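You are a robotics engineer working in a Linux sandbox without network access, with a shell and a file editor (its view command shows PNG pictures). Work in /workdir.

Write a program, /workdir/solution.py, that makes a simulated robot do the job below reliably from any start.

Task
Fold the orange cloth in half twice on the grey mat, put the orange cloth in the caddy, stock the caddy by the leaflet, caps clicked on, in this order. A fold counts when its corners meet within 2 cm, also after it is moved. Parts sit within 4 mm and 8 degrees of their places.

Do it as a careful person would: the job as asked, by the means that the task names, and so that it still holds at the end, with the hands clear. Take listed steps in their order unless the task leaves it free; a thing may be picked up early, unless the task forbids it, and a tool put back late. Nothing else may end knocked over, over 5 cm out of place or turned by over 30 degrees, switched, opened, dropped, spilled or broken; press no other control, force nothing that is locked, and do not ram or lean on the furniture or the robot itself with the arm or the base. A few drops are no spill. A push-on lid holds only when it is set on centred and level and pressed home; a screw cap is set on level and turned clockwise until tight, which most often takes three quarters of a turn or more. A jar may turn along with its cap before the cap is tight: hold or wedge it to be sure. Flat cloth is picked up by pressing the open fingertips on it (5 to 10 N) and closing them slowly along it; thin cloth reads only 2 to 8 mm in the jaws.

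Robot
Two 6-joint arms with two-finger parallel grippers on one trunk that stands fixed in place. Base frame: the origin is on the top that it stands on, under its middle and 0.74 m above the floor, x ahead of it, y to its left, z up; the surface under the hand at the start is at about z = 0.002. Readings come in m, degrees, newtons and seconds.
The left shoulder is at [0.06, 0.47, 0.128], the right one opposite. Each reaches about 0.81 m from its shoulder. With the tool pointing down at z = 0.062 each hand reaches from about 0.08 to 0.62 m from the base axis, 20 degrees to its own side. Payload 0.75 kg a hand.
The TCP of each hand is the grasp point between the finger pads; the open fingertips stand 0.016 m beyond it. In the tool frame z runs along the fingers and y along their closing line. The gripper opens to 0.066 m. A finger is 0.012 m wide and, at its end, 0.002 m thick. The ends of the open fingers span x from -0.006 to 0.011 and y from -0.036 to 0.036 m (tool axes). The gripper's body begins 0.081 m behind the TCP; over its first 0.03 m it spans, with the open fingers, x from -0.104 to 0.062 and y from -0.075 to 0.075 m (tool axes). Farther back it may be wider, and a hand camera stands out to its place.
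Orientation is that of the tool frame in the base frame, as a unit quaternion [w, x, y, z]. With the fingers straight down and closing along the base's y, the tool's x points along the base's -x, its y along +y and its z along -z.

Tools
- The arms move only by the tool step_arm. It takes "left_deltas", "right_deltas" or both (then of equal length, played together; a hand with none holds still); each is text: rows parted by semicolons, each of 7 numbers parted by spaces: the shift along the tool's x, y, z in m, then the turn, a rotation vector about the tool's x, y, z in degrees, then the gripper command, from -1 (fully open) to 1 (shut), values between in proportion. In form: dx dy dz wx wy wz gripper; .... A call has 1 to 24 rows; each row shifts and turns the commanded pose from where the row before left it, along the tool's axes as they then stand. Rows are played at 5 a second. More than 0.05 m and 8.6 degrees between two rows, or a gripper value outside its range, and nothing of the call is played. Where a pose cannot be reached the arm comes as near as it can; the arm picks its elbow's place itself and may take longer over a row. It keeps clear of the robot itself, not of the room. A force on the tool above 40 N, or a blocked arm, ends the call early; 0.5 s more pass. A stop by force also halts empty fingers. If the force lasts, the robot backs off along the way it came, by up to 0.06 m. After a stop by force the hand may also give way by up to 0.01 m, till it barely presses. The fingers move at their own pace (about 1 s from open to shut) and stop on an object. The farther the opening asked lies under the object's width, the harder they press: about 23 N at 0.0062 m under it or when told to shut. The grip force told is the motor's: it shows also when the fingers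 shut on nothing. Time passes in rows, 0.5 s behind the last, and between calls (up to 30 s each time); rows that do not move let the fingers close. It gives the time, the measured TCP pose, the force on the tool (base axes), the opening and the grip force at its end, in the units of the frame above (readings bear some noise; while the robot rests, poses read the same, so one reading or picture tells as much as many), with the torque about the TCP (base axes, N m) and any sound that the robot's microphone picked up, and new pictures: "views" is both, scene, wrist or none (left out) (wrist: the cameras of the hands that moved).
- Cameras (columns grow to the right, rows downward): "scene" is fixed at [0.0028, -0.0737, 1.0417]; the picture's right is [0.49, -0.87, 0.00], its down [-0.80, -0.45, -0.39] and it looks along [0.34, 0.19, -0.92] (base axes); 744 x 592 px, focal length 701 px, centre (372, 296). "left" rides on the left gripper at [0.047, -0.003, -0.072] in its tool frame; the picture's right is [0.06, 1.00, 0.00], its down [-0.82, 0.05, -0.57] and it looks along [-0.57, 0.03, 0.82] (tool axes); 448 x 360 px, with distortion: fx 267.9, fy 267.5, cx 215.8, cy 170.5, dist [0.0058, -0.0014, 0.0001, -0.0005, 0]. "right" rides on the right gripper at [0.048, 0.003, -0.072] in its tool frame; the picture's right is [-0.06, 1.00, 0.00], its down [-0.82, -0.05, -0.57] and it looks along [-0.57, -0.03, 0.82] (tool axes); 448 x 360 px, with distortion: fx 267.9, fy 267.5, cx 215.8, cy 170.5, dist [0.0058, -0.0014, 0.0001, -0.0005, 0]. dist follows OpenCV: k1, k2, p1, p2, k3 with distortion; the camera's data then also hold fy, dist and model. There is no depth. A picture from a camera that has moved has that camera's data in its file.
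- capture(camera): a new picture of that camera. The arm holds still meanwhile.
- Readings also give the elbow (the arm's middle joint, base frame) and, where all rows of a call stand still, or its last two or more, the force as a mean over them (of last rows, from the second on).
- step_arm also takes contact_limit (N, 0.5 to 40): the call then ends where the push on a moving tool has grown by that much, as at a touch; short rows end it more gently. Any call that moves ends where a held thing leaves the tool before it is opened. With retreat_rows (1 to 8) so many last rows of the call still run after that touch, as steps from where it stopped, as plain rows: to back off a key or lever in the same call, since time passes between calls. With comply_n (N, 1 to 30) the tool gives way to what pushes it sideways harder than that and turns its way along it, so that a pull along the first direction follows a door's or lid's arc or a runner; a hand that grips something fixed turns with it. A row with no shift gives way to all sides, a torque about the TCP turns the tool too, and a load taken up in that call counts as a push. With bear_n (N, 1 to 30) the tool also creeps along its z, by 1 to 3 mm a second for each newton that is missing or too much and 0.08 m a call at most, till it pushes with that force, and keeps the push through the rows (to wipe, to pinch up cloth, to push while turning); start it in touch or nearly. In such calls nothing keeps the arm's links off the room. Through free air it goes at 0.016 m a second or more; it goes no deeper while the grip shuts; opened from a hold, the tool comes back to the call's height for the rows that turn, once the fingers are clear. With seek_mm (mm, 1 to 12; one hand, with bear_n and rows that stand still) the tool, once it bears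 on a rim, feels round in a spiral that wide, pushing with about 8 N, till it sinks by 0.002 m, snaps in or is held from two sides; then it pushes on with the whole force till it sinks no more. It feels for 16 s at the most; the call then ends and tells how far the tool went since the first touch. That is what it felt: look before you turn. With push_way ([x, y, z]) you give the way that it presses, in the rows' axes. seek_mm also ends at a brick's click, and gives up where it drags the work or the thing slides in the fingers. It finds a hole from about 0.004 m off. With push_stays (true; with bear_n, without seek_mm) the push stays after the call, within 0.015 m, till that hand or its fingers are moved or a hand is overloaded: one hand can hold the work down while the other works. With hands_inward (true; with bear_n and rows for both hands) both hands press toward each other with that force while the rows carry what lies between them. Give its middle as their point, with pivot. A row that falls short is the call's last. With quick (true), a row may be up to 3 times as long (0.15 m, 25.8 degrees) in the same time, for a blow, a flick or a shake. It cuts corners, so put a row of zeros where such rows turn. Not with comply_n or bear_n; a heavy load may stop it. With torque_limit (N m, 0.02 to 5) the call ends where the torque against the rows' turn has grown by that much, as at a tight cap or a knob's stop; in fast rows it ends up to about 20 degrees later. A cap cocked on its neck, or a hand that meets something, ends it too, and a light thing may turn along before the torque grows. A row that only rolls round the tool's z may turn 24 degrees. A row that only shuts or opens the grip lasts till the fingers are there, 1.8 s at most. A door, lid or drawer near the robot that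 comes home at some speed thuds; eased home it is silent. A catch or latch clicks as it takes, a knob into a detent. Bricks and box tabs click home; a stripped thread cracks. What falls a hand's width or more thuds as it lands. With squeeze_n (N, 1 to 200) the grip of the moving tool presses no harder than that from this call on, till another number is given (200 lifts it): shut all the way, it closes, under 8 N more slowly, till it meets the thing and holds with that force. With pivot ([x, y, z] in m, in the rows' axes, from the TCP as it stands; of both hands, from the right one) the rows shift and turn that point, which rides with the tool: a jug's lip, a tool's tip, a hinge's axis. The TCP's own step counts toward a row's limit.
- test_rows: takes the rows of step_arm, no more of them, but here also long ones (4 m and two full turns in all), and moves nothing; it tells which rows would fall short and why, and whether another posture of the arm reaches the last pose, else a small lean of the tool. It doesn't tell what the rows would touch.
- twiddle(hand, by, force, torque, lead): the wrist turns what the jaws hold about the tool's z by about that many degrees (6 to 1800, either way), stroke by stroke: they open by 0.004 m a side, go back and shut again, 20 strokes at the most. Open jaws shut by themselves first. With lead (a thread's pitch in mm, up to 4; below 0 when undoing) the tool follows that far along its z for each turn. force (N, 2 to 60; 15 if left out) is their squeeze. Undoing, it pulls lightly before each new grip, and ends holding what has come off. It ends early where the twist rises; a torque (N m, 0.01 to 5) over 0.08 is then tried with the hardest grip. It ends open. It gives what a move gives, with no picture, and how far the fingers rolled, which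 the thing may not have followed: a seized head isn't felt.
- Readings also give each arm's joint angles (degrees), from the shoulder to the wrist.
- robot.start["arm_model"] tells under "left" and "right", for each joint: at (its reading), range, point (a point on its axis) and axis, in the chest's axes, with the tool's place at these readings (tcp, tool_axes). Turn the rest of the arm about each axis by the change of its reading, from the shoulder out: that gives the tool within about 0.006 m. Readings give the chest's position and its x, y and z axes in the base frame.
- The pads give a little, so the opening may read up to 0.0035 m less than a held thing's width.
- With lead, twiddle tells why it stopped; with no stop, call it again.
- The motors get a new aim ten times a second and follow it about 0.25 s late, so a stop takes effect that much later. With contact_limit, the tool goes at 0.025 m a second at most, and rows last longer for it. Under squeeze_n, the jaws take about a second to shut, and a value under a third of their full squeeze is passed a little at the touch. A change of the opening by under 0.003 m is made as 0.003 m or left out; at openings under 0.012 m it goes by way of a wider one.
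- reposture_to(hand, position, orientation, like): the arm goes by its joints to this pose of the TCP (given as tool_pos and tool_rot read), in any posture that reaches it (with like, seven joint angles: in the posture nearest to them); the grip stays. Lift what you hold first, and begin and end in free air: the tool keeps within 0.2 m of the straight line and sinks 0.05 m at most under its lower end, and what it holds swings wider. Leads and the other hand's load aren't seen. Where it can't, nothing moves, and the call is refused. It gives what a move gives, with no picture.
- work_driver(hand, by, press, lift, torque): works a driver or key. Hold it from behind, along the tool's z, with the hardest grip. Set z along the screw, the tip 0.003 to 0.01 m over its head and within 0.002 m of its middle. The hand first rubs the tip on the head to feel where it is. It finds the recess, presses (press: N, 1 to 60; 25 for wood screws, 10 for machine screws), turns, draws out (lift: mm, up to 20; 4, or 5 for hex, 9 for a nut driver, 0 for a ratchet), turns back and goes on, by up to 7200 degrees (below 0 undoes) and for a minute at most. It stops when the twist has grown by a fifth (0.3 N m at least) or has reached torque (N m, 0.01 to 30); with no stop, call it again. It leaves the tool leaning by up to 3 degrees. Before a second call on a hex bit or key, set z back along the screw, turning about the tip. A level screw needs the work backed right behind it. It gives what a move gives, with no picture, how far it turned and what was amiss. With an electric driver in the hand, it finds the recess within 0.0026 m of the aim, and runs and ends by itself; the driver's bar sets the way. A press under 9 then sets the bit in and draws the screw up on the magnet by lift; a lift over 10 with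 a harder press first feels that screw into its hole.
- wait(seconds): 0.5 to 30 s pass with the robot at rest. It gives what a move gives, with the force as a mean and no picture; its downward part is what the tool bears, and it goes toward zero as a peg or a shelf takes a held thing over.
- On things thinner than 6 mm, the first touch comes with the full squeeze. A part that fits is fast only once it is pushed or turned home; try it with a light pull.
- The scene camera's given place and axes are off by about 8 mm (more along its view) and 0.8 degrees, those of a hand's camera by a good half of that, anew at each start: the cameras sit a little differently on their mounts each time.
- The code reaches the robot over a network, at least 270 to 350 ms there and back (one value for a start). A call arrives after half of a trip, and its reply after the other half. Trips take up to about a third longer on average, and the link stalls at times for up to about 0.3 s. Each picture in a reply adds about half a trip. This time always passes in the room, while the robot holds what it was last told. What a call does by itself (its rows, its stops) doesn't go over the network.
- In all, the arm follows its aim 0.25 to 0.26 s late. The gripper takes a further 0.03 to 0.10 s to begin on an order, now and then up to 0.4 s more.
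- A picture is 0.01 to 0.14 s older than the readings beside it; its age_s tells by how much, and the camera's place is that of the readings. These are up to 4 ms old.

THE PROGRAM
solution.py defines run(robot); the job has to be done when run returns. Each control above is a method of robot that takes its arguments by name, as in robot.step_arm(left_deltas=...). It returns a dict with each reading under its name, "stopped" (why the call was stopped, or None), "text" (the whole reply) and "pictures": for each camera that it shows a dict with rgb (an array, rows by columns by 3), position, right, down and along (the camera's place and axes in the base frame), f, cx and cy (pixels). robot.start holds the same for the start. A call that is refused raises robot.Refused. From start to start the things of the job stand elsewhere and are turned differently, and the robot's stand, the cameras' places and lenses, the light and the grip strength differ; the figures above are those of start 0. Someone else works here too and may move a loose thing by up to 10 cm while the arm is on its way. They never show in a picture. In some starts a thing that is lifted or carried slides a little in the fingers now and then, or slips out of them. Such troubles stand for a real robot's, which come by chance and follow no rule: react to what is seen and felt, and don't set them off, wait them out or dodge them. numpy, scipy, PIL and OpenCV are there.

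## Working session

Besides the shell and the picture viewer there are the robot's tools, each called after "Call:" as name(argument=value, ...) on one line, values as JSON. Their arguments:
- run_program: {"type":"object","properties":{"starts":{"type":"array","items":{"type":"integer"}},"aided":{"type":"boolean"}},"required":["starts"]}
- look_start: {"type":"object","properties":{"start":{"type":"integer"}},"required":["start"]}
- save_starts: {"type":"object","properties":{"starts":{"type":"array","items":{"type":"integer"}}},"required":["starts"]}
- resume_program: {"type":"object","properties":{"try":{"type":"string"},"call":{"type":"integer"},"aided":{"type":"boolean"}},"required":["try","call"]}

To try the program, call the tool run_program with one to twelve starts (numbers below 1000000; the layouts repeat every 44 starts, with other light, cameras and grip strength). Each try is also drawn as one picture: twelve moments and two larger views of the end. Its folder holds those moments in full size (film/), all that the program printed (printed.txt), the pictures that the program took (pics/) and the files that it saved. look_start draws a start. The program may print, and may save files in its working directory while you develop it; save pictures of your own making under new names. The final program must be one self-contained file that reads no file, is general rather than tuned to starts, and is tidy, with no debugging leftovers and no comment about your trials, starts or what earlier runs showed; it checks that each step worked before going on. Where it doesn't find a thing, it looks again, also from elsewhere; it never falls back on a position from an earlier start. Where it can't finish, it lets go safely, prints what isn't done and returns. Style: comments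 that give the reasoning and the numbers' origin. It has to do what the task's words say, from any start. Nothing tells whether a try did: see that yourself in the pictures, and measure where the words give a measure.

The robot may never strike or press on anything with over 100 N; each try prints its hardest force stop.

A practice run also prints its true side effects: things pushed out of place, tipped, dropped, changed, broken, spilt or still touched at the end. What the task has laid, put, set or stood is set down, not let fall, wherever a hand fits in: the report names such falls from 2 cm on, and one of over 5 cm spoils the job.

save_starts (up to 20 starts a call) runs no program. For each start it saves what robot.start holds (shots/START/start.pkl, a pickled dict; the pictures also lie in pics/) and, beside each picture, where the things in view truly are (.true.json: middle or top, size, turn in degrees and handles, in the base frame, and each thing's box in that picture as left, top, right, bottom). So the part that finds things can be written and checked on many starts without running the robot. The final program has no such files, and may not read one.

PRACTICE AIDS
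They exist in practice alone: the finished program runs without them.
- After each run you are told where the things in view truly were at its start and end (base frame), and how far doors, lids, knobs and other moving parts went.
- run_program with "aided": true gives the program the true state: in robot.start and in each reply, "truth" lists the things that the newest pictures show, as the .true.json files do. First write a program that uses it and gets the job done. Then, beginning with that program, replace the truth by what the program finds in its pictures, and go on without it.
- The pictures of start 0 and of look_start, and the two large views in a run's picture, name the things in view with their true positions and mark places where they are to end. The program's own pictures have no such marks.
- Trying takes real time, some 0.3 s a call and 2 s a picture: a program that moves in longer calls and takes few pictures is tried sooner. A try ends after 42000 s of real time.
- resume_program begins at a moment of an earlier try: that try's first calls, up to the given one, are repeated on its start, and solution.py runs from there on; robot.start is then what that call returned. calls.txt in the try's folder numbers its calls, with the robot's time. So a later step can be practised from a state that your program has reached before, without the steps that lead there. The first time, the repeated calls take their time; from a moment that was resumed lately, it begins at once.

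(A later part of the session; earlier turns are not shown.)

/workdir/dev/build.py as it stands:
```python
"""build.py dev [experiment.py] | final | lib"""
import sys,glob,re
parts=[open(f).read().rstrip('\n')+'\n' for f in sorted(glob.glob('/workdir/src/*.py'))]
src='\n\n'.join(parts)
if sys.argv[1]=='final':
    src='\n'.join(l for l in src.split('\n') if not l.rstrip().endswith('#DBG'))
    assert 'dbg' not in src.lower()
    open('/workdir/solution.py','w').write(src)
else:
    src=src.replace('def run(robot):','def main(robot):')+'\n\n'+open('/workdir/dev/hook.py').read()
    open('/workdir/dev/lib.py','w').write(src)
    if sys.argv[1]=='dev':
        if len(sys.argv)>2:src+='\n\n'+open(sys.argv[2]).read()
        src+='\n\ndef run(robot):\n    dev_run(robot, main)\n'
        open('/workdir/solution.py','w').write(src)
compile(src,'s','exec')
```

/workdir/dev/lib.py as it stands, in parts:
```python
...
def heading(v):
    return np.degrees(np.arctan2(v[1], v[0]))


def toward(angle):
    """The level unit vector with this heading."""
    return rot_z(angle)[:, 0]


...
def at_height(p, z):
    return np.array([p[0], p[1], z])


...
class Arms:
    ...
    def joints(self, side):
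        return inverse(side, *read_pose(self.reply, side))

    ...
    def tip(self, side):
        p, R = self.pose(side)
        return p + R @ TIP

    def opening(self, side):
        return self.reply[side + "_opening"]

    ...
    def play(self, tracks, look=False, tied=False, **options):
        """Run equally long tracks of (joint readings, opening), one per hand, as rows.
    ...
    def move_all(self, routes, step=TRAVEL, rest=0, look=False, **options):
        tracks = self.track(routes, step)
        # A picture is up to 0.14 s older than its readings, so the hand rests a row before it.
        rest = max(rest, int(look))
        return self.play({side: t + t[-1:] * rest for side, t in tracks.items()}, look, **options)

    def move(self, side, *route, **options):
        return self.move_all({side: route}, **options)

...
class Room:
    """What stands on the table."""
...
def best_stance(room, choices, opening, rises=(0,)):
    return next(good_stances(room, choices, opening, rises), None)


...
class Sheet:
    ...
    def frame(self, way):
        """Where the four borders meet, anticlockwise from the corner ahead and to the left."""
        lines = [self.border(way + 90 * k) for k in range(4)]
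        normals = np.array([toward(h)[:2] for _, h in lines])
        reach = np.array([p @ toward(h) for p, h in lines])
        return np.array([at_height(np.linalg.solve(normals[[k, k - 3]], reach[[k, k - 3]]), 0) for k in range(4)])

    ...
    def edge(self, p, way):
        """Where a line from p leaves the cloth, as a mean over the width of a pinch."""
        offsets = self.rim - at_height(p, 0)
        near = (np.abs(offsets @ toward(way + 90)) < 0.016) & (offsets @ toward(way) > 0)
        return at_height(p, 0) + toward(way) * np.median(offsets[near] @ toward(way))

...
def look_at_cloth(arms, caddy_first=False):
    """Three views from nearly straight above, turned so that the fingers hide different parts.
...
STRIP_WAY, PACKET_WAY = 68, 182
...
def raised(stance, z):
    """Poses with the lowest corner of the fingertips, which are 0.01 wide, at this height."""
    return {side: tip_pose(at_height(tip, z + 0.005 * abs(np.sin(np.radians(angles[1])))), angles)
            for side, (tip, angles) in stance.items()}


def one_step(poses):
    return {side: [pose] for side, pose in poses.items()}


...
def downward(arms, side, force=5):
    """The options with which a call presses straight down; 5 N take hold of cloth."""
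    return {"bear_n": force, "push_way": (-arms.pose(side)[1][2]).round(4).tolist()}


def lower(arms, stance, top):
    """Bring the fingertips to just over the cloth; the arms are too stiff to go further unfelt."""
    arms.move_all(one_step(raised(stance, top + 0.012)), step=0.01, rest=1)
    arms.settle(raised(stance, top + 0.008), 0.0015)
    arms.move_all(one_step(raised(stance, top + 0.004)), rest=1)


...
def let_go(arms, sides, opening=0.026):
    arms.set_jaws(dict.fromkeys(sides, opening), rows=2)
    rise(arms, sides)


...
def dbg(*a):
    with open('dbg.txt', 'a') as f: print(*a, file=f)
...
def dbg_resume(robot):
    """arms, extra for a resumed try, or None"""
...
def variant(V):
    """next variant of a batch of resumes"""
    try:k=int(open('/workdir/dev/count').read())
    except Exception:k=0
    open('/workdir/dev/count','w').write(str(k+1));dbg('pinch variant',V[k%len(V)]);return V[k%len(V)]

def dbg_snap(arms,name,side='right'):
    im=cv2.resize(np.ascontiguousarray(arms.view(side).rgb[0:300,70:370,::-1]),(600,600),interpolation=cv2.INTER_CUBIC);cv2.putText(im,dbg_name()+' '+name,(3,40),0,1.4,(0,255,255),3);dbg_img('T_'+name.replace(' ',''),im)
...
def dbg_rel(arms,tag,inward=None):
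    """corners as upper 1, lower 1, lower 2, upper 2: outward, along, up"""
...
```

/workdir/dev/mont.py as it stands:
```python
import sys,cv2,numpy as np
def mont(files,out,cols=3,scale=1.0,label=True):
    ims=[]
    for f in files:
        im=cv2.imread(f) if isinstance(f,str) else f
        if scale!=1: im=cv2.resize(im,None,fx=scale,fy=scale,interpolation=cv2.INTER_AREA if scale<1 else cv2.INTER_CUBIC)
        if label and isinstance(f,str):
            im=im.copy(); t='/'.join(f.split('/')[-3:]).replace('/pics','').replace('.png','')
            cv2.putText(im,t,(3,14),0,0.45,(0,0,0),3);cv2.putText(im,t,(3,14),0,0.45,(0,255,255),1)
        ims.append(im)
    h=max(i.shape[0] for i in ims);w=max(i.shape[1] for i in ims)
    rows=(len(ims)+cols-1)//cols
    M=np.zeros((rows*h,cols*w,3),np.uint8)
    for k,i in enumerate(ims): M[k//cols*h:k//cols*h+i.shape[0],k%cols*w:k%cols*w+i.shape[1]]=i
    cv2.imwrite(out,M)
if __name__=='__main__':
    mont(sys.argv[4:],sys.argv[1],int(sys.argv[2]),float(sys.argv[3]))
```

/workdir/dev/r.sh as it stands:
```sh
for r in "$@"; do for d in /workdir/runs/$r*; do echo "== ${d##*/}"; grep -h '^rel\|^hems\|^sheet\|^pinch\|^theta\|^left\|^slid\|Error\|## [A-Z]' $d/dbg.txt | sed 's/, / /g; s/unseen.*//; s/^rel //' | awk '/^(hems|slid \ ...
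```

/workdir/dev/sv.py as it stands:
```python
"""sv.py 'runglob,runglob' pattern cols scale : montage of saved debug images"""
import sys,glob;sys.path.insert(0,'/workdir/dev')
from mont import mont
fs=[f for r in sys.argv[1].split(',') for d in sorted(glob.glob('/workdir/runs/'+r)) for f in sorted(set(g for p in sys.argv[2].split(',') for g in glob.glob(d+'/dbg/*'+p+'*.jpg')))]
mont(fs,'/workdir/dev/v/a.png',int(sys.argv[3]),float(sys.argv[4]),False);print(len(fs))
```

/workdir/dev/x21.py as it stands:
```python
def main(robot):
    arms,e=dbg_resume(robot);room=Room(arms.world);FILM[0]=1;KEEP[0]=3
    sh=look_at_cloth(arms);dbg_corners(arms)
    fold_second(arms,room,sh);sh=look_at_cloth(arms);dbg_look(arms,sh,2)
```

```bash
cd /workdir; bash dev/r.sh 080 081 082; python dev/sv.py '080*,081*,082*' S_,T_ 4 .55
```

```text
== 080_start3
pinch variant {} | start [[-1 131 3] [-3 139 3] [3 -139 3] [3 -143 7]]
pinch left 0.0017 | Lshut [[-8 127 5] [-8 139 3] [-19 -137 3] [-19 -131 8]]
drawn [[-18 102 5] [-15 115 3] [-30 -110 3] [-33 -103 8]]
pinch 0.0017 0.0039 | shut [[-19 94 5] [-15 111 3] [-22 -92 3] [-20 -80 8]]
laid [[5 -10 3] [7 11 3] [-7 -11 4] [3 -34 3]]
sheet packet 0.298 [168 151 155 135] [6 8 7 7] MIS 45 
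== 081_start3
pinch variant {'DRAW': 0.03 'LZ': 0.03} | start [[-1 131 3] [-3 139 3] [3 -139 3] [3 -143 7]]
pinch left 0.0022 | Lshut [[-7 131 4] [-9 139 3] [-18 -136 3] [-20 -133 8]]
drawn [[-13 109 5] [-11 121 3] [-26 -120 3] [-29 -115 8]]
pinch 0.0017 0.0036 | shut [[-7 83 3] [-5 101 3] [-18 -102 3] [-19 -97 7]]
laid [[4 -14 3] [5 3 3] [-5 -3 5] [-20 10 3]]
sheet packet 0.263 [136 151 148 141] [5 10 8 12] MIS 33 
== 082_start3
pinch variant {'INL': 0.003 'OPL': 0.032 'OPR': 0.05} | start [[-1 131 3] [-3 139 3] [3 -139 3] [4 -143 7]]
pinch left 0.0045 | Lshut [[-5 129 5] [-5 139 3] [-10 -138 3] [-10 -135 8]]
drawn [[-35 104 5] [-34 115 3] [-20 -113 3] [-21 -108 8]]
pinch 0.002 0.0042 | shut [[-34 98 5] [-33 112 3] [-18 -101 3] [-15 -90 8]]
laid [[-5 -3 6] [-7 13 4] [7 -13 6] [15 -30 3]]
sheet packet 0.300 [166 175 143 137] [2 33 6 3] MIS 47 
12
```

View /workdir/dev/v/a.png

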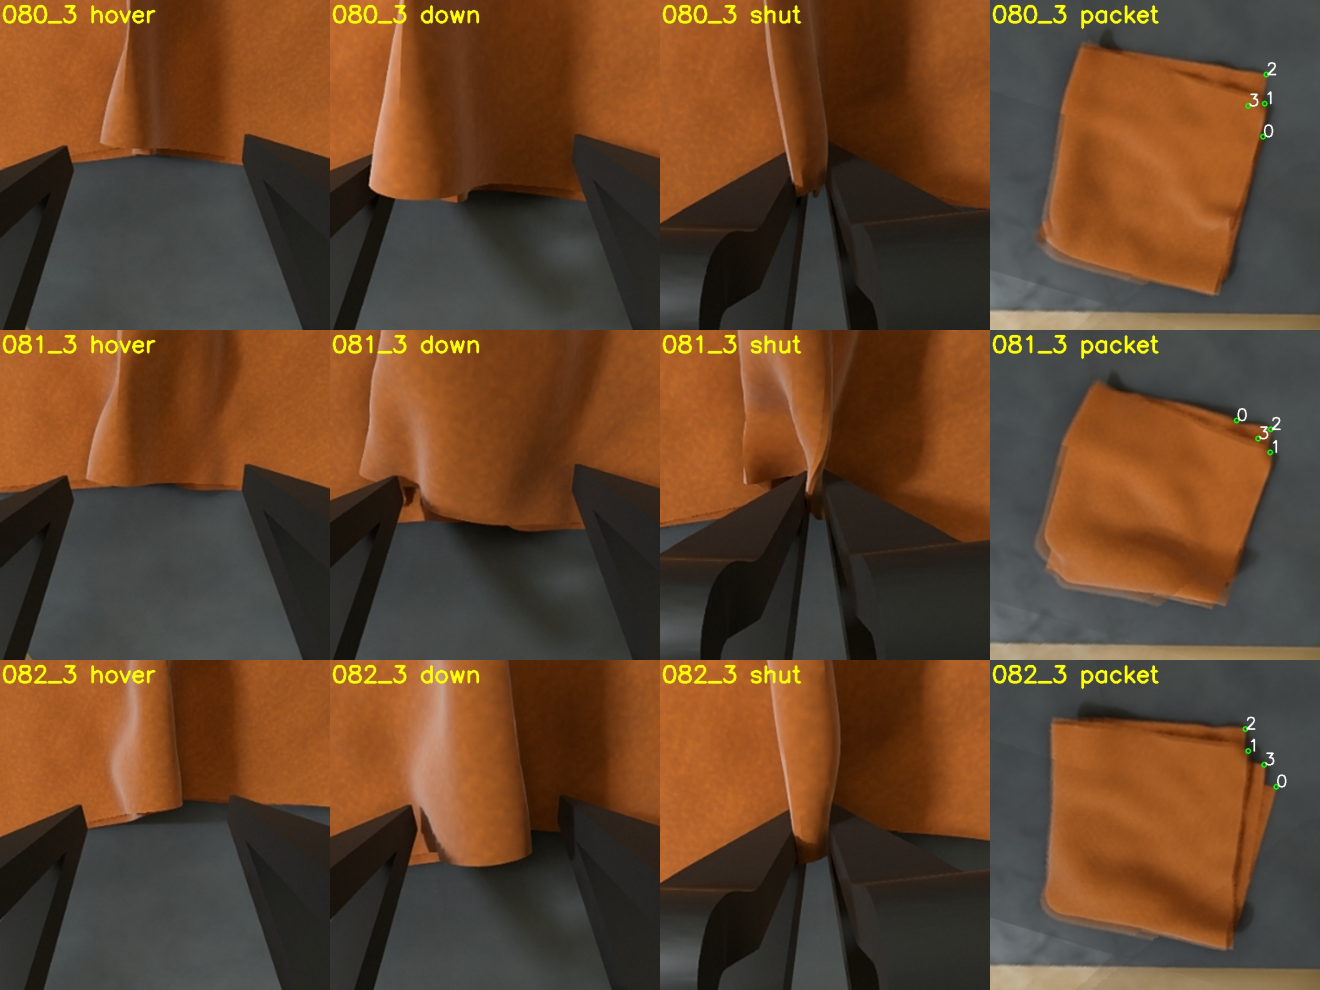

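```bash
cd /workdir; bash dev/r.sh 065 | grep -v '^sheet \(heap\|laid\)' | cut -c1-170 | grep '==\|start \|pulled\|L shut\|laid\|packet' | sed 's/.*| start/start/; s/.*| pulled/pulled/; s/.*| L shut/L shut/' | head -50; cat dev/x30.py; grep -l 'x30' runs/*/dbg.txt 2>/dev/null | head; sed -n 1,60p src/a_kin.py
```

```text
== 065_start0
pinch left 0.0 | pinch left 0.002 | pinch right 0.002 | sheet laid 0.962 [267 265 271 283] [3 2 6 8] 
pinch left 0.0024 | pinch right 0.0082 | sheet laid 0.984 [264 280 283 275] [4 3 1 10] 
start [[5 144 15] [2 137 12] [-2 -137 9] [7 -134 9]]
pulled [[12 131 9] [19 127 13] [20 -121 10] [15 -116 9]]
L shut [[14 130 9] [21 127 13] [15 -119 11] [10 -114 10]]
laid [[-3 10 12] [5 4 17] [-5 -4 3] [-14 -1 4]]
sheet packet 0.278 [145 161 146 141] [6 7 23 0] MIS 23 
== 065_start1
pinch left 0.0021 | pinch right 0.0022 | sheet laid 0.917 [261 239 266 294] [3 1 0 13] 
start [[4 134 13] [-3 139 6] [3 -139 3] [10 -140 6]]
pulled [[17 116 14] [21 123 8] [21 -128 3] [20 -126 8]]
L shut [[12 115 15] [18 122 8] [22 -129 3] [22 -126 8]]
laid [[-18 -1 20] [-8 1 13] [8 -1 5] [12 -8 3]]
sheet packet 0.274 [145 162 140 137] [5 9 12 1] MIS 34 
== 065_start2
pinch left 0.0024 | pinch right 0.0024 | sheet laid 0.962 [277 276 252 284] [4 1 12 3] 
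start [[9 138 3] [1 139 3] [-1 -139 14] [9 -138 18]]
hems -8.0 -18.2 0.293 0.051 | sheet packet 0.518 [281 144 281 140] [9 5 1 1] MIS 277 
start [[2 134 5] [5 139 3] [-5 -139 15] [-1 -133 18]]
hems -1.0 -11.5 0.332 0.048 | sheet packet 0.518 [281 143 281 140] [9 5 0 1] MIS 277 
start [[2 134 5] [5 139 3] [-5 -139 15] [-1 -133 18]]
hems -1.0 -11.5 0.310 0.056 | sheet packet 0.518 [282 144 281 140] [8 6 0 2] MIS 277 
== 065_start3
pinch left 0.0022 | pinch right 0.0025 | sheet laid 0.941 [259 275 261 283] [5 1 11 2] 
start [[3 133 3] [-1 139 3] [1 -139 3] [6 -141 7]]
pulled [[14 120 6] [20 125 3] [22 -126 3] [19 -126 7]]
L shut [[8 119 6] [16 125 3] [20 -123 3] [16 -124 7]]
laid [[-25 -8 9] [-4 1 8] [4 -1 7] [7 -6 3]]
sheet packet 0.273 [144 157 142 139] [4 6 8 5] MIS 32 
== 065_start5
pinch left 0.0 | pinch left 0.0 | pinch left 0.0022 | pinch right 0.0017 | sheet laid 0.966 [265 267 274 284] [4 4 8 8] 
start [[-4 139 7] [-6 139 6] [6 -139 3] [5 -139 4]]
pulled [[4 124 6] [10 128 9] [31 -121 3] [17 -122 5]]
L shut [[6 124 6] [12 128 9] [31 -121 3] [17 -120 5]]
laid [[-21 0 9] [-4 0 12] [4 0 4] [-26 -2 3]]
sheet packet 0.286 [142 155 146 151] [7 4 4 5] MIS 29 
== 065_start6
pinch left 0.0082 | pinch right 0.0023 | sheet laid 0.425 [176 201 109 141] [30 30 21 1] 
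pinch left 0.0012 | pinch right 0.0016 | sheet laid 0.925 [242 284 288 258] [3 6 10 12] 
start [[5 145 14] [-2 135 6] [2 -135 10] [6 -129 7]]
pulled [[18 130 16] [19 123 8] [27 -118 12] [20 -114 10]]
L shut [[16 128 17] [18 122 9] [24 -118 10] [16 -115 9]]
laid [[46 118 17] [45 111 9] [-45 -111 10] [-52 -104 9]]
sheet packet 0.446 [257 137 232 150] [16 9 1 2] MIS 246 
== 065_start7
pinch left 0.0023 | pinch right 0.0032 | sheet laid 0.859 [280 231 241 289] [12 23 5 10] 
pinch left 0.0022 | pinch right 0.0022 | sheet laid 0.989 [277 283 271 274] [7 7 5 2] 
start [[1 137 8] [-1 139 4] [1 -139 7] [2 -139 9]]
pulled [[7 125 12] [22 125 4] [20 -126 9] [14 -125 5]]
def scene(arms,tag,at,half=70):
    r=arms.robot.capture(camera='scene');P=r['pictures']['scene']
    m=at-P['position'];u=int(P['cx']+P['f']*(m@P['right'])/(m@P['along']));v=int(P['cy']+P['f']*(m@P['down'])/(m@P['along']))
    im=np.pad(P['rgb'][...,::-1],((200,200),(200,200),(0,0)))[v+200-half:v+200+half,u+200-half:u+200+half];im=cv2.resize(np.ascontiguousarray(im),(600,600),interpolation=cv2.INTER_CUBIC)
    cv2.putText(im,dbg_name()+' '+tag,(3,40),0,1.4,(0,255,255),3);dbg_img('T_'+tag,im)
def classic(arms,room,sh):
    f=sh.frame(STRIP_WAY);f=[at_height(p,MAT_TOP) for p in f]   # 0 near closed, 1 near open, 2 far open, 3 far closed
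    a=unit(f[2]-f[1]+f[3]-f[0]);b=unit(f[0]-f[1]+f[3]-f[2]);dbg_rel(arms,'start',heading(b))
    d={'left':unit(a-b),'right':unit(a+b)};c={'left':f[0],'right':f[1]};ins={'left':INL,'right':INR}
    ch={s:[(0,c[s]+d[s]*ins[s],(heading(d[s])+fl,l,0)) for fl in(0,180) for l in LEANS] for s in c}
    op=min(2*max(INL,INR)+.016,.066)
    st=best_stance(room,ch,op,(0,.05));dbg_plan([st])
    st=come_down(arms,sh,st,op,MAT_TOP);dbg_snap(arms,'down')
    for s in('right','left'):pinch(arms,s,st[s],heading(d[s]),MAT_TOP,1)
    arms.move_all(one_step(raised(st,.01)),tied=True);dbg_snap(arms,'shut');dbg_rel(arms,'shut')
    end={'left':f[3]+unit(-a-b)*INL-a*SHORT,'right':f[2]+unit(-a+b)*INR-a*SHORT}
    P0={s:tip_pose(*st[s]) for s in st};ax=np.cross(UP,a);fin={}
    for th in range(TH,-50,-5):
        R=rot(ax*th)@P0['right'][1];p=at_height(end['right'],.016)-R@TIP
        if strain('right',(p,R))<40 and room.clearance((p,R),0)>.008:fin['right']=p,R;break
    dbg('theta',th)
    best=None
    for off in range(-60,61,15):
        for l in range(-45,46,5):
            for bk in range(-45,46,15):
                P=tip_pose(at_height(end['left'],.016),(st['left'][1][0]+off,l,bk));cost=strain('left',P)+norm(rotvec(P[1].T@rot(ax*60)@P0['left'][1]))
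                if (best is None or cost<best[0]) and abs(inverse('left',*P)[5]-inverse('left',*P0['left'])[5])<130 and room.clearance(P,0)>.01 and hands_gap({'left':P,'right':fin['right']})>.02:best=cost,P,(off,l,bk)
    fin['left']=best[1];dbg('left',best[0],best[2])
    ts=[0.03,.15,.3,.42,.5,.58,.7,.85,.95,1];routes={}
    for s in st:
        routes[s]=[]
        for t,(p,R) in zip(ts,between(s,P0[s],fin[s],ts)):
            tip=st[s][0]+(end[s]-st[s][0])*t;z=.014+np.interp(t,[0,.15,.42,.58,.85,1],[0,.045,APEX,APEX,.045,0]);routes[s].append((at_height(tip,z)-R@TIP,R))
    arms.move_all({s:r[:5] for s,r in routes.items()},step=.012,tied=True);dbg_rel(arms,'top');scene(arms,'top',(f[0]+f[2])/2,130)
    arms.move_all({s:r[5:] for s,r in routes.items()},step=.012,tied=True,rest=1);dbg_rel(arms,'low');dbg_snap(arms,'low');dbg('pinch',[arms.opening(s) for s in st])
    let_go(arms,st,.03);dbg_rel(arms,'laid')
    return f[2],heading(a-b)
def main(robot):
    globals().update(variant(VARS))
    arms,e=dbg_resume(robot);room=Room(arms.world)
    sh=look_at_cloth(arms);dbg_corners(arms)
    p,way=classic(arms,room,sh)
    sh=look_at_cloth(arms);dbg_look(arms,sh,2);dbg_ends(arms,[p],[way+180],'free')
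INL=.016;INR=.014;SHORT=0;TH=50;APEX=.1
VARS=[dict(INR=.021,SHORT=.015),dict(INR=.027,SHORT=.02)]
"""Fold a cloth twice, lay it in the caddy and stock the caddy as its leaflet shows.

Lengths are in m and angles in degrees. Poses are (position, rotation matrix) in the base frame.
"""
import itertools

import cv2
import numpy as np
from scipy import ndimage
from scipy.optimize import least_squares
from scipy.spatial.transform import Rotation


class Trouble(Exception):
    """A step that cannot be finished."""


# ---------------------------------------------------------------------------------------------
# Geometry and kinematics
# ---------------------------------------------------------------------------------------------

UP = np.array([0.0, 0.0, 1.0])
FINGERS_DOWN = np.diag([-1.0, 1.0, -1.0])

# The chain of robot.start["arm_model"] with all joints at zero: a turning base, shoulder, elbow
# and a wrist whose three axes meet in one point.
SHOULDER = {"left": np.array([0.06, 0.47, 0.128]), "right": np.array([0.06, -0.47, 0.128])}
UPPER_ARM = np.array([0.0595, 0.0, 0.3])
FOREARM = 0.3
WRIST_TO_TCP = 0.2
JOINT_RANGE = np.array([[-175, 175], [-104, 70], [2, 178], [-175, 175], [-105, 126], [-175, 175]])

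# The gripper. The middle of the fingertips' end lies 0.016 beyond the TCP and, as they span x
# from -0.006 to 0.011, a little to the camera's side.
FULL_OPENING = 0.066
TIP = np.array([0.0023, 0.0, 0.016])
CAMERA_AT = np.array([0.047, 0.0, -0.072])
CAMERA_LOOKS = np.array([-0.573, 0.0, 0.819])


def rot_y(angle):
    c, s = np.cos(np.radians(angle)), np.sin(np.radians(angle))
    return np.array([[c, 0, s], [0, 1, 0], [-s, 0, c]])


def rot_z(angle):
    c, s = np.cos(np.radians(angle)), np.sin(np.radians(angle))
    return np.array([[c, -s, 0], [s, c, 0], [0, 0, 1]])


def rot(vector):
    """The matrix of a rotation vector."""
    return cv2.Rodrigues(np.radians(np.asarray(vector, float)))[0]


def rotvec(matrix):
    return Rotation.from_matrix(matrix).as_rotvec(degrees=True)


def norm(v):
```

```bash
cd /workdir; ls dev/x*.py | tr '\n' ' '; for i in 17 18 19 21 22 23 25 26 27 28; do [ -f dev/x$i.py ] && { echo "--- x$i"; grep -h 'VARS\|^[A-Z]*=' dev/x$i.py | cut -c1-220 | tail -2; grep -o 'bear_n=[A-Za-z0-9]*\|downward([^)]*)' dev/x$i.py | sort | uniq -c | tr '\n' ' '; }; done; grep -h 'pinch variant' runs/*/dbg.txt | cut -c15-130 | tail -45 | head -42
```

```text
dev/x1.py dev/x10.py dev/x11.py dev/x12.py dev/x13.py dev/x14.py dev/x15.py dev/x16.py dev/x17.py dev/x18.py dev/x19.py dev/x2.py dev/x20.py dev/x21.py dev/x22.py dev/x23.py dev/x24.py dev/x25.py dev/x26.py dev/x27.py dev/x28.py dev/x29.py dev/x3.py dev/x30.py dev/x31.py dev/x32.py dev/x33.py dev/x4.py dev/x5.py dev/x6.py dev/x7.py dev/x8.py dev/x9.py --- x17
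MODE='pleat'
--- x18
OP=.04;LEAN=35;INSET=.0045;FLIPS=(0,)
--- x19
MODE='N'
      1 bear_n=4 --- x21
--- x22
      1 bear_n=N --- x23
INS=.016;DRAG=.05;OPR=.044;LZ=.025;RZ=.016;OPL=.044;FLIP=False
VARS=[dict(INS=.026,RZ=.012),dict(INS=.008,OPL=.036,RZ=.012),dict(INS=.036,OPL=.036,RZ=.012)]
--- x25
PULL=.025;PINCHED=0;OUTER=.003;BACK=.018
VARS=[{},dict(OUTER=.001,PULL=.04)]
      1 bear_n=2 --- x26
REGRIP=0;IN2=.003;IN1=.003;MARGIN=.008;LPRESS=1;OPL=.04
VARS=[dict(LEAN=15,LEAN2=15),dict(LEAN=35,LEAN2=35,LPRESS=0,INS=.004)]
      1 bear_n=2 --- x27
IN=.05;OP=0;PIN=10;WIPE=2
VARS=[{}]
      1 bear_n=WIPE --- x28
{}
{'OPL': 0.06, 'RZ': 0.022, 'DRAG': 0.04, 'FLIP': False}
{'INS': 0.026, 'RZ': 0.012}
{'INS': 0.008, 'OPL': 0.036, 'RZ': 0.012}
{'INS': 0.036, 'OPL': 0.036, 'RZ': 0.012}
{}
{'PINCHED': 1}
{}
{'OUTER': 0.001, 'PULL': 0.04}
{}
{'REGRIP': 0, 'IN2': 0.004, 'LEAN2': 30}
{'LEAN': 15, 'LEAN2': 15}
{'LEAN': 35, 'LEAN2': 35, 'LPRESS': 0, 'INS': 0.004}
{}
{}
{'INR': 0.021, 'SHORT': 0.015}
{'INR': 0.027, 'SHORT': 0.02}
{}
{'OP': 0.026, 'PUSH': 0.3}
{'B0': 7, 'OP': 0.04}
{'B0': 14, 'OP': 0.04, 'PUSH': 0.2}
{}
{'INL': 0.001, 'OPL': 0.04, 'DRAW': 0.05, 'LZ': 0.035}
{'SEED': 1}
{'SEED': 2}
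{'SEED': 0, 'OPR': 0.066, 'LZ': 0.06}
{}
{'DRAW': 0.03, 'LZ': 0.03}
{'INL': 0.003, 'OPL': 0.032, 'OPR': 0.05}
```

```bash
cd /workdir; cat dev/x22.py; echo ------; cat dev/x27.py; echo; grep -l 'x22\|FORCE' dev/x*.py; grep -n 'bear_n' dev/x[0-9].py dev/x1[0-3].py dev/x21.py | cut -c1-260 | head -20
```

```text
def main(robot):
    arms,e=dbg_resume(robot);room=Room(arms.world);S='right'
    sh=look_at_cloth(arms);q=sh.frame(STRIP_WAY);out=heading(q[1]+q[2]-q[0]-q[3])
    for u,op,N,rows in((.88,.04,2,12),(.12,.04,1,12),(.5,.032,2,10)):
        p=q[1]+(q[2]-q[1])*u;edge=sh.edge(p-toward(out)*.05,out)
        ch=[(0,at_height(edge-toward(out)*.022,.003),(out+f,0,0)) for f in(0,180)]
        st=best_stance(room,{S:ch},op,(0,.05));arms.jaws[S]=op;arms.move(S,raised(st,.05)[S]);lower(arms,st,.005)
        j=arms.joints(S);arms.play({S:[(j,op)]*6+[(j,o) for o in np.linspace(op,0,rows)]},bear_n=N,squeeze_n=200);bear(arms,S,0,1,N,squeeze_n=20)
        a=arms.opening(S);arms.move_all(one_step(raised(st,.02)),step=.008,tied=True);dbg('pinch',op,N,a,arms.opening(S));arms.move_all(one_step(raised(st,.008)),step=.008,tied=True);let_go(arms,[S],op)
    sh=look_at_cloth(arms);dbg_look(arms,sh,1)
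------
def corners_now(arms,tag):
    arms.robot.capture(camera='scene');c=np.array(dbg_truth('orange cloth')['own_corners'])
    dbg('pinch',tag,(c*1e3).round().astype(int).tolist(),(norm(c-np.roll(c,-1,0))*1e3).round().astype(int),(norm(c[:2]-c[2:])*1e3).round().astype(int))
def main(robot):
    globals().update(variant(VARS))
    arms,e=dbg_resume(robot);room=Room(arms.world)
    sh=look_at_cloth(arms);dbg_look(arms,sh,0);corners_now(arms,'start');f=sh.frame(0)
    for kl,kr in ((0,2),(1,3)):
        c={'left':f[kl],'right':f[kr]};d=unit(c['left']-c['right']);out={'left':d,'right':-d}
        st=best_stance(room,{s:[(0,at_height(c[s]-out[s]*IN,CLOTH_Z),(heading(out[s])+y,lean,0)) for y in (0,90,180,270) for lean in LEANS] for s in c},0,(0,.05))
        dbg_plan([st]);come_down(arms,sh,st,dict.fromkeys(st,OP))
        for pin,wipe in (('left','right'),('right','left')):
            bear(arms,pin,OP,4,PIN,push_stays=True)
            tr=arms.track({wipe:[shifted(arms,wipe,out[wipe]*(IN+.02))]},.006)[wipe];t0=arms.tip(wipe);p0=arms.tip(pin)
            arms.play({wipe:[(arms.joints(wipe),OP)]*3+tr+tr[-1:]},bear_n=WIPE,push_way=(-arms.pose(wipe)[1][2]).round(4).tolist())
            dbg('pinch went',((arms.tip(wipe)-t0)*1e3).round(),((arms.tip(pin)-p0)*1e3).round());corners_now(arms,wipe)
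            rise(arms,[wipe],.025)
            if wipe=='right':lower(arms,{wipe:st[wipe]},CLOTH_Z);rise(arms,[pin],.02);lower(arms,{pin:st[pin]},CLOTH_Z)
        rise(arms,SHOULDER)
    sh=look_at_cloth(arms);dbg_look(arms,sh,0)
IN=.05;OP=0;PIN=10;WIPE=2
VARS=[{}]

dev/x31.py
dev/x5.py:8:    arms.play({s:[(arms.joints(s),opening)]*4},bear_n=force,push_way=way)
dev/x5.py:10:    if mode=='one':ok=arms.play({s:[(q,0)]},bear_n=force,push_way=way)
dev/x5.py:12:    if mode=='sq':ok=arms.play({s:[(q,0)]*8},bear_n=force,push_way=way,squeeze_n=7)
```

```bash
cd /workdir; cat > dev/x34.py <<'E'
def main(robot):
    globals().update(variant(VARS))
    arms,e=dbg_resume(robot);room=Room(arms.world);S='right'
    sh=look_at_cloth(arms);q=sh.frame(STRIP_WAY);out=heading(q[1]+q[2]-q[0]-q[3]);dbg_rel(arms,'start',out+180)
    for u,op,N,rows in TRIES:
        p=q[1]+(q[2]-q[1])*u;edge=sh.edge(p-toward(out)*.05,out)
        ch=[(0,at_height(edge-toward(out)*INS,.003),(out+f,0,0)) for f in(0,180)]
        st=best_stance(room,{S:ch},op,(0,.05));arms.jaws[S]=op;arms.move(S,raised(st,.05)[S]);lower(arms,st,.005)
        arms.play({S:[(arms.joints(S),op)]*8},squeeze_n=200,**downward(arms,S,N));z=arms.tip(S)[2]
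        j=arms.joints(S)
        if rows:arms.play({S:[(j,o) for o in np.linspace(op,0,rows)]},squeeze_n=200,**downward(arms,S,N))
        arms.play({S:[(arms.joints(S),0)]},squeeze_n=20 if N<15 else 200,**downward(arms,S,N))
        a=arms.opening(S);dbg_snap(arms,'shut%d'%N);dbg_rel(arms,'shut');arms.move_all(one_step(raised(st,.03)),step=.008,tied=True);dbg('pinch',op,N,round(z,4),a,arms.opening(S));dbg_snap(arms,'up%d'%N)
        dbg_rel(arms,'up');arms.move_all(one_step(raised(st,.012)),step=.008,tied=True);let_go(arms,[S],op)
INS=.014
VARS=[dict(TRIES=((.88,.04,10,16),(.12,.04,20,16),(.5,.04,30,0)))]
E
rm -f dev/count; python dev/build.py dev dev/x34.py
```

```text
(no output)
```

Call:
resume_program(try="066_start3", call=87, aided=true)

```text
start 3: the program ran to its end; ended at 368 s after 50 calls; force stops 0; side effects: none; picture: runs/083_start3/film.png
truly, at the start (base frame, m): orange cloth middle [0.403, -0.126, 0.019], its own corners [[0.294, -0.099, 0.003], [0.356, -0.157, 0.003], [0.468, -0.224, 0.005], [0.468, -0.012, 0.004]], 37% lying open; grey mat top [0.375, -0.145, 0.002], turned -90.0 degrees; caddy top [0.446, 0.2, 0.004], turned -90.0 degrees; white spray bottle middle [0.4, 0.433, 0.048], turned 146.0 degrees; red air blower middle [0.142, 0.165, 0.059], turned -32.0 degrees; yellow swab tube middle [0.227, 0.153, 0.039], turned -153.0 degrees; green putty pot middle [0.025, 0.302, 0.022], turned -145.0 degrees; blue bottle cap middle [0.314, 0.337, 0.015], turned 52.0 degrees; black tube cap middle [0.206, 0.402, 0.009], turned -45.0 degrees; green pot lid middle [0.246, 0.295, 0.008], turned -62.0 degrees; teal cleaning caddy middle [0.415, 0.2, 0.017], turned -90.0 degrees; leaflet middle [0.644, 0.285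, 0.133], turned -90.0 degrees
truly, at the end (base frame, m): orange cloth middle [0.341, -0.098, 0.006], its own corners [[0.196, -0.138, 0.007], [0.425, -0.217, 0.003], [0.456, -0.186, 0.003], [0.195, -0.089, 0.003]], 55% lying open; grey mat top [0.375, -0.145, 0.002], turned -90.0 degrees; caddy top [0.446, 0.2, 0.004], turned -90.0 degrees; white spray bottle middle [0.4, 0.433, 0.048], turned 146.0 degrees; red air blower middle [0.142, 0.165, 0.059], turned -32.0 degrees; yellow swab tube middle [0.227, 0.153, 0.039], turned -153.0 degrees; green putty pot middle [0.025, 0.302, 0.022], turned -145.0 degrees; blue bottle cap middle [0.314, 0.337, 0.015], turned 52.0 degrees; black tube cap middle [0.206, 0.402, 0.009], turned -45.0 degrees; green pot lid middle [0.246, 0.295, 0.008], turned -62.0 degrees; yellow data lead middle [0.33, -0.453, 0.002]; blue data lead middle [0.427, -0.453, 0.002]; red data lead middle [0.233, -0.453, 0.002]; teal cleaning caddy middle [0.415, 0.2, 0.017], turned -90.0 degrees; yellow data plug middle [0.306, -0.545, 0.004], turned 90.0 degrees; leaflet middle [0.644, 0.285, 0.133], turned -90.0 degrees
```

```bash
cd /workdir; bash dev/r.sh 083; python dev/sv.py '083*' T_ 6 .37
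```

```text
== 083_start3
pinch variant {'TRIES': ((0.88 0.04 10 16) (0.12 0.04 20 16) (0.5 0.04 30 0))} | start [[-1 131 3] [-3 139 3] [3 -139 3] [3 -143 7]]
shut [[-1 123 6] [-3 139 3] [2 -139 3] [25 -125 3]]
pinch 0.04 10 0.0043 0.0087 0.0084 | up [[8 112 8] [-3 139 4] [2 -139 3] [26 -127 3]]
shut [[21 126 4] [-3 139 3] [3 -139 3] [6 -126 7]]
pinch 0.04 20 0.004 0.0028 0.0022 | up [[22 126 3] [-3 139 3] [2 -138 3] [19 -120 16]]
shut [[28 104 3] [-3 139 4] [2 -139 3] [32 -117 7]]
pinch 0.04 30 0.0038 0.0062 0.0017 | up [[36 119 3] [-3 139 3] [2 -139 3] [42 -118 7]]
6
```

View /workdir/dev/v/a.png

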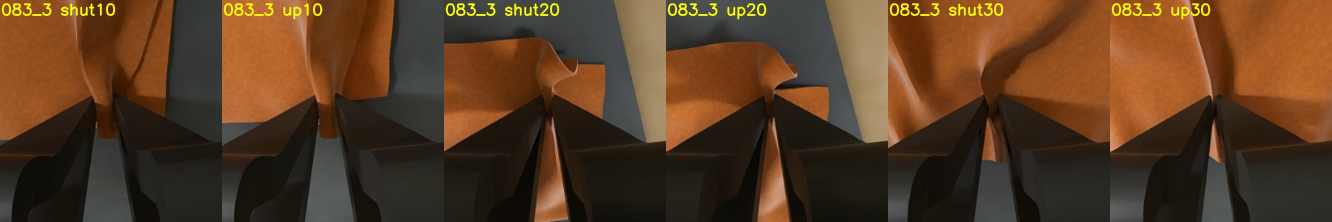

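```bash
cd /workdir; cat dev/x26.py | cut -c1-260; for f in $(grep -l "REGRIP': 0" runs/*/dbg.txt); do echo $f; done; bash dev/r.sh 053 054 055 056 057 058 | cut -c1-190
```

```text
def snap(arms,name,side='right'):
    im=cv2.resize(np.ascontiguousarray(arms.view(side).rgb[0:300,70:370,::-1]),(600,600),interpolation=cv2.INTER_CUBIC);cv2.putText(im,name,(3,40),0,1.4,(0,255,255),3);dbg_img('S_t',im)
def rel(arms,tag,u,o=[]):
    arms.robot.capture(camera='scene');c=np.array(dbg_truth('orange cloth')['own_corners']);v=np.cross(UP,u)
    if not o:
        k=np.argsort(c[:,2]+10*(c@v>c.mean(0)@v));k=[k[3],k[2],k[0],k[1]];o+=[c[k[1:3]].mean(0),k]
    o,k=o;c=c[k]
    dbg('pinch',tag,(np.c_[(c-o)@u,(c-o)@v,c[:,2]]*1e3).round().astype(int).tolist(),[(np.r_[(arms.tip(s)-o)@u,(arms.tip(s)-o)@v,arms.tip(s)[2]]*1e3).round().astype(int).tolist() for s in SHOULDER],arms.opening('left'),arms.opening('right'))
def drag(arms,side,way,far,pre):
    t0=arms.tip(side);op=arms.jaws[side]
    for k in range(5):
        left=far-(arms.tip(side)-t0)@way
        if left<.002:break
        tr=arms.track({side:[shifted(arms,side,way*(left+.004))]},.005)[side]
        arms.play({side:[(arms.joints(side),op)]*pre*(k==0)+tr+tr[-1:]},bear_n=2,push_way=(-arms.pose(side)[1][2]).round(4).tolist());dbg('drag',((arms.tip(side)-t0)*1e3).round(1))
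def main(robot):
    globals().update(variant(VARS))
    arms,e=dbg_resume(robot);room=Room(arms.world);KEEP[0]=1;op=.032
    sh=look_at_cloth(arms);q=sh.frame(STRIP_WAY);o,c=(q[1]+q[2])/2,(q[0]+q[3])/2;out=heading(o-c);u=toward(out)
    eo=at_height(sh.edge(o-u*.05,out),.005);ec=at_height(sh.edge(c+u*.05,out+180),.005);rel(arms,'start',u)
    ra=(out+180,LEAN,0)
    for k in range(4):
        arms.jaws['right']=op;travel(arms,raised({'right':(eo-u*.01,ra)},.045),look=True)
        a,b=hems_in(arms.view('right'),at_height(eo,.004),out);dbg('pinch hems',a,b)
        if a-b>=MARGIN-.002:break
        D={'right':(ec+u*.035,(out+180,10,0))};arms.jaws['right']=.066
        travel(arms,raised(D,.055));lower(arms,D,.007);drag(arms,'right',-u,(MARGIN+.005 if k==0 else .006) if a-b<.002 else MARGIN-(a-b)+.001,4);rise(arms,['right'],.05);rel(arms,'back',u)
    snap(arms,'back');eo=eo+u*a
    ch={'left':margin_choices(ec+u*(PULL-.012),out,INS),'right':[(0,eo+u*(PULL-IN2-.005),(out+180,l,0)) for l in (LEAN2,)]}
    line=ch['left'][0][1]-ch['right'][0][1];turn=wrap(PACKET_WAY+90-heading(line),180);mid=work_place(room.world)+[-.1,.06,0]
    ends={s:mid+g*rot_z(turn)@line/2 for s,g in zip(SHOULDER,(1,-1))}
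    plan=plan_laying(room,ch,op,ends,dict.fromkeys(SHOULDER,turn),PACKET_WAY,glide(SIDE/2,.07));st=plan[0]
    (lt,la),(rt,ra2)=st['left'],st['right'];R={'right':(eo-u*(IN1+.005*np.cos(np.radians(LEAN))),ra)}
    lower(arms,R,.003);bear(arms,'right',op,5,squeeze_n=200);snap(arms,'down');bear(arms,'right',0,1,squeeze_n=20);rel(arms,'shut',u)
    arms.move_all(one_step(raised(R,.012)),tied=True);arms.move_all(one_step(raised({'right':(R['right'][0]+u*PULL,ra)},.025)),step=.006,rest=1,tied=True);snap(arms,'pulled');rel(arms,'pulled',u)
    arms.jaws['left']=OPL;travel(arms,raised({'left':(lt,la)},.05),look=True);snap(arms,'L hover','left');dbg('pinch gap',hands_gap({s:arms.pose(s) for s in SHOULDER}))
    if LPRESS:lower(arms,{'left':(lt,la)},.005);bear(arms,'left',OPL,5,squeeze_n=200);bear(arms,'left',0,1,squeeze_n=20)
    else:lower(arms,{'left':(lt,la)},.006);arms.set_jaws({'left':0},squeeze_n=20)
    arms.move_all(one_step(raised({'left':(lt,la)},LZ)),step=.008,tied=True);rel(arms,'L shut',u)
    if REGRIP:
        arms.set_jaws({'right':OPR},rows=2);arms.move_all(one_step(raised({'right':(rt,ra2)},RZ)),step=.006,rest=1);arms.settle(raised({'right':(rt,ra2)},RZ),.0015);snap(arms,'regrip')
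        arms.set_jaws({'right':0},squeeze_n=20);rel(arms,'regrip',u)
    arms.move_all(one_step(raised(st,.05)),step=.008,tied=True)
    arms.move_all({s:[tip_pose(*p)] for s,p in plan[1].items()},step=.015,rest=2,tied=True);rel(arms,'hung',u);snap(arms,'hung')
    lay(arms,plan);rel(arms,'laid',toward(PACKET_WAY+90))
    sh=look_at_cloth(arms);dbg_look(arms,sh,2)
PULL=.025;MARGIN=.012;LEAN=30;LEAN2=20;IN1=.004;IN2=.015;INS=.007;REGRIP=1;OPR=.04;RZ=.018;LZ=.02
REGRIP=0;IN2=.003;IN1=.003;MARGIN=.008;LPRESS=1;OPL=.04
VARS=[dict(LEAN=15,LEAN2=15),dict(LEAN=35,LEAN2=35,LPRESS=0,INS=.004)]
runs/059_start4/dbg.txt
== 053_start4
pinch variant {'INS': 0.036 'OPL': 0.036 'RZ': 0.012} | pinch dragged uvz [[-4 104 7] [4 127 5] [1 -135 3] [-1 -96 5]] [[385 -1 22] [347 -93 64]] 0.002 0.0439 | pinch hung uvz [[-3 7 49] [-1
== 054_start4
pinch variant {} | pinch start uvz [[4 144 5] [-2 139 4] [2 -139 3] [10 -135 4]] [[-104 14 58] [-10 13 57]] 0.0316 0.032 | pinch back uvz [[-5 133 8] [-2 139 6] [2 -139 3] [-14 -136 5]] [[-1
== 055_start4
pinch variant {'PINCHED': 1} | pinch start uvz [[5 144 5] [-2 139 4] [2 -139 3] [10 -135 4]] [[-103 15 63] [-10 15 56]] 0.0316 0.032 | pinch back uvz [[-1 122 7] [-3 139 5] [-2 -138 3] [0 -1
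== 056_start4
pinch variant {} | pinch start uvz [[5 144 5] [-2 139 4] [2 -139 3] [10 -135 4]] [[-100 16 62] [-9 12 55]] 0.066 0.0316 | pinch back uvz [[1 138 6] [-2 139 5] [2 -139 3] [-1 -135 5]] [[-113 
== 057_start4
pinch variant {'OUTER': 0.001 'PULL': 0.04} | pinch start uvz [[4 144 5] [-2 139 4] [2 -139 3] [10 -135 4]] [[-100 16 63] [-9 14 56]] 0.066 0.0316 | pinch back uvz [[-9 136 7] [-2 139 6] [2 
== 058_start4
pinch variant {} | pinch start [[5 144 5] [-2 139 4] [2 -139 3] [10 -135 4]] [[-448 -210 257] [-22 -13 230]] 0.066 0.066 | hems -1.5 -8.5 0.005 0.004 | pinch hems -0.0014999999999999736 -0.0
```

```bash
cd /workdir; for r in 058 059 060 061; do echo == $r; grep -h '^pinch \(start\|back\|shut\|pulled\|L shut\|regrip\|hung\|laid\)\|^sheet' runs/$r*/dbg.txt | sed 's/, / /g; s/^pinch //; s/\]\] \[\[.*\]\]/]]/' | cut -c1-110; done; python dev/sv.py '058*' S_ 7 .33
```

```text
== 058
start [[5 144 5] [-2 139 4] [2 -139 3] [10 -135 4]] 0.066 0.066
back [[-14 142 5] [-2 139 6] [2 -139 3] [-9 -128 5]] 0.066 0.0656
shut [[-6 133 5] [7 125 6] [9 -127 3] [-3 -119 5]] 0.066 0.002
pulled [[3 136 5] [17 128 6] [27 -122 3] [16 -112 5]] 0.066 0.002
L shut [[-8 125 5] [13 126 6] [25 -120 3] [11 -106 5]] 0.0031 0.002
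regrip [[-6 124 6] [13 126 5] [27 -117 3] [18 -98 5]] 0.0031 0.0024
hung [[10 20 32] [24 15 29] [34 3 28] [27 -4 52]] 0.0031 0.0024
laid [[-30 57 7] [-8 55 7] [-1 48 4] [-2 21 3]] 0.0262 0.0262
sheet packet 0.292 [160 153 137 158] [15 7 6 6] MIS 45 unseen 0
== 059
start [[5 144 5] [-2 139 4] [2 -139 3] [10 -135 4]] 0.066 0.066
back [[-11 142 5] [-2 139 6] [2 -139 3] [-9 -129 5]] 0.066 0.0656
shut [[-4 134 5] [6 128 6] [11 -125 3] [-1 -121 5]] 0.066 0.002
pulled [[8 131 5] [17 127 6] [25 -124 3] [13 -117 5]] 0.066 0.002
L shut [[-1 122 6] [15 123 6] [19 -121 3] [4 -112 5]] 0.0037 0.002
hung [[2 13 24] [19 17 25] [29 4 22] [8 -6 24]] 0.0037 0.002
laid [[-39 57 11] [-18 57 9] [-8 54 3] [-27 52 3]] 0.0258 0.0262
sheet packet 0.287 [146 151 141 155] [4 7 4 1] MIS 32 unseen 0
== 060
start [[5 144 5] [-2 139 4] [2 -139 3] [10 -135 4]] 0.066 0.066
back [[-6 141 5] [-2 139 5] [2 -139 3] [-2 -129 5]] 0.066 0.0656
shut [[6 130 5] [7 128 5] [12 -126 3] [6 -120 5]] 0.066 0.0024
pulled [[19 128 5] [21 127 5] [29 -124 3] [24 -117 5]] 0.066 0.0024
L shut [[20 128 5] [22 126 5] [29 -123 3] [24 -117 5]] 0.0017 0.0024
hung [[23 13 27] [23 12 26] [32 -1 23] [25 -6 32]] 0.0017 0.0024
laid [[-6 60 8] [-3 59 7] [-1 57 3] [1 42 3]] 0.0255 0.0262
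sheet packet 0.268 [147 144 142 141] [8 3 5 0] MIS 19 unseen 0
== 061
start [[5 144 5] [-2 139 4] [2 -139 3] [10 -135 4]] 0.066 0.066
back [[-6 141 5] [-2 139 5] [2 -139 3] [-3 -128 5]] 0.066 0.0656
7
```

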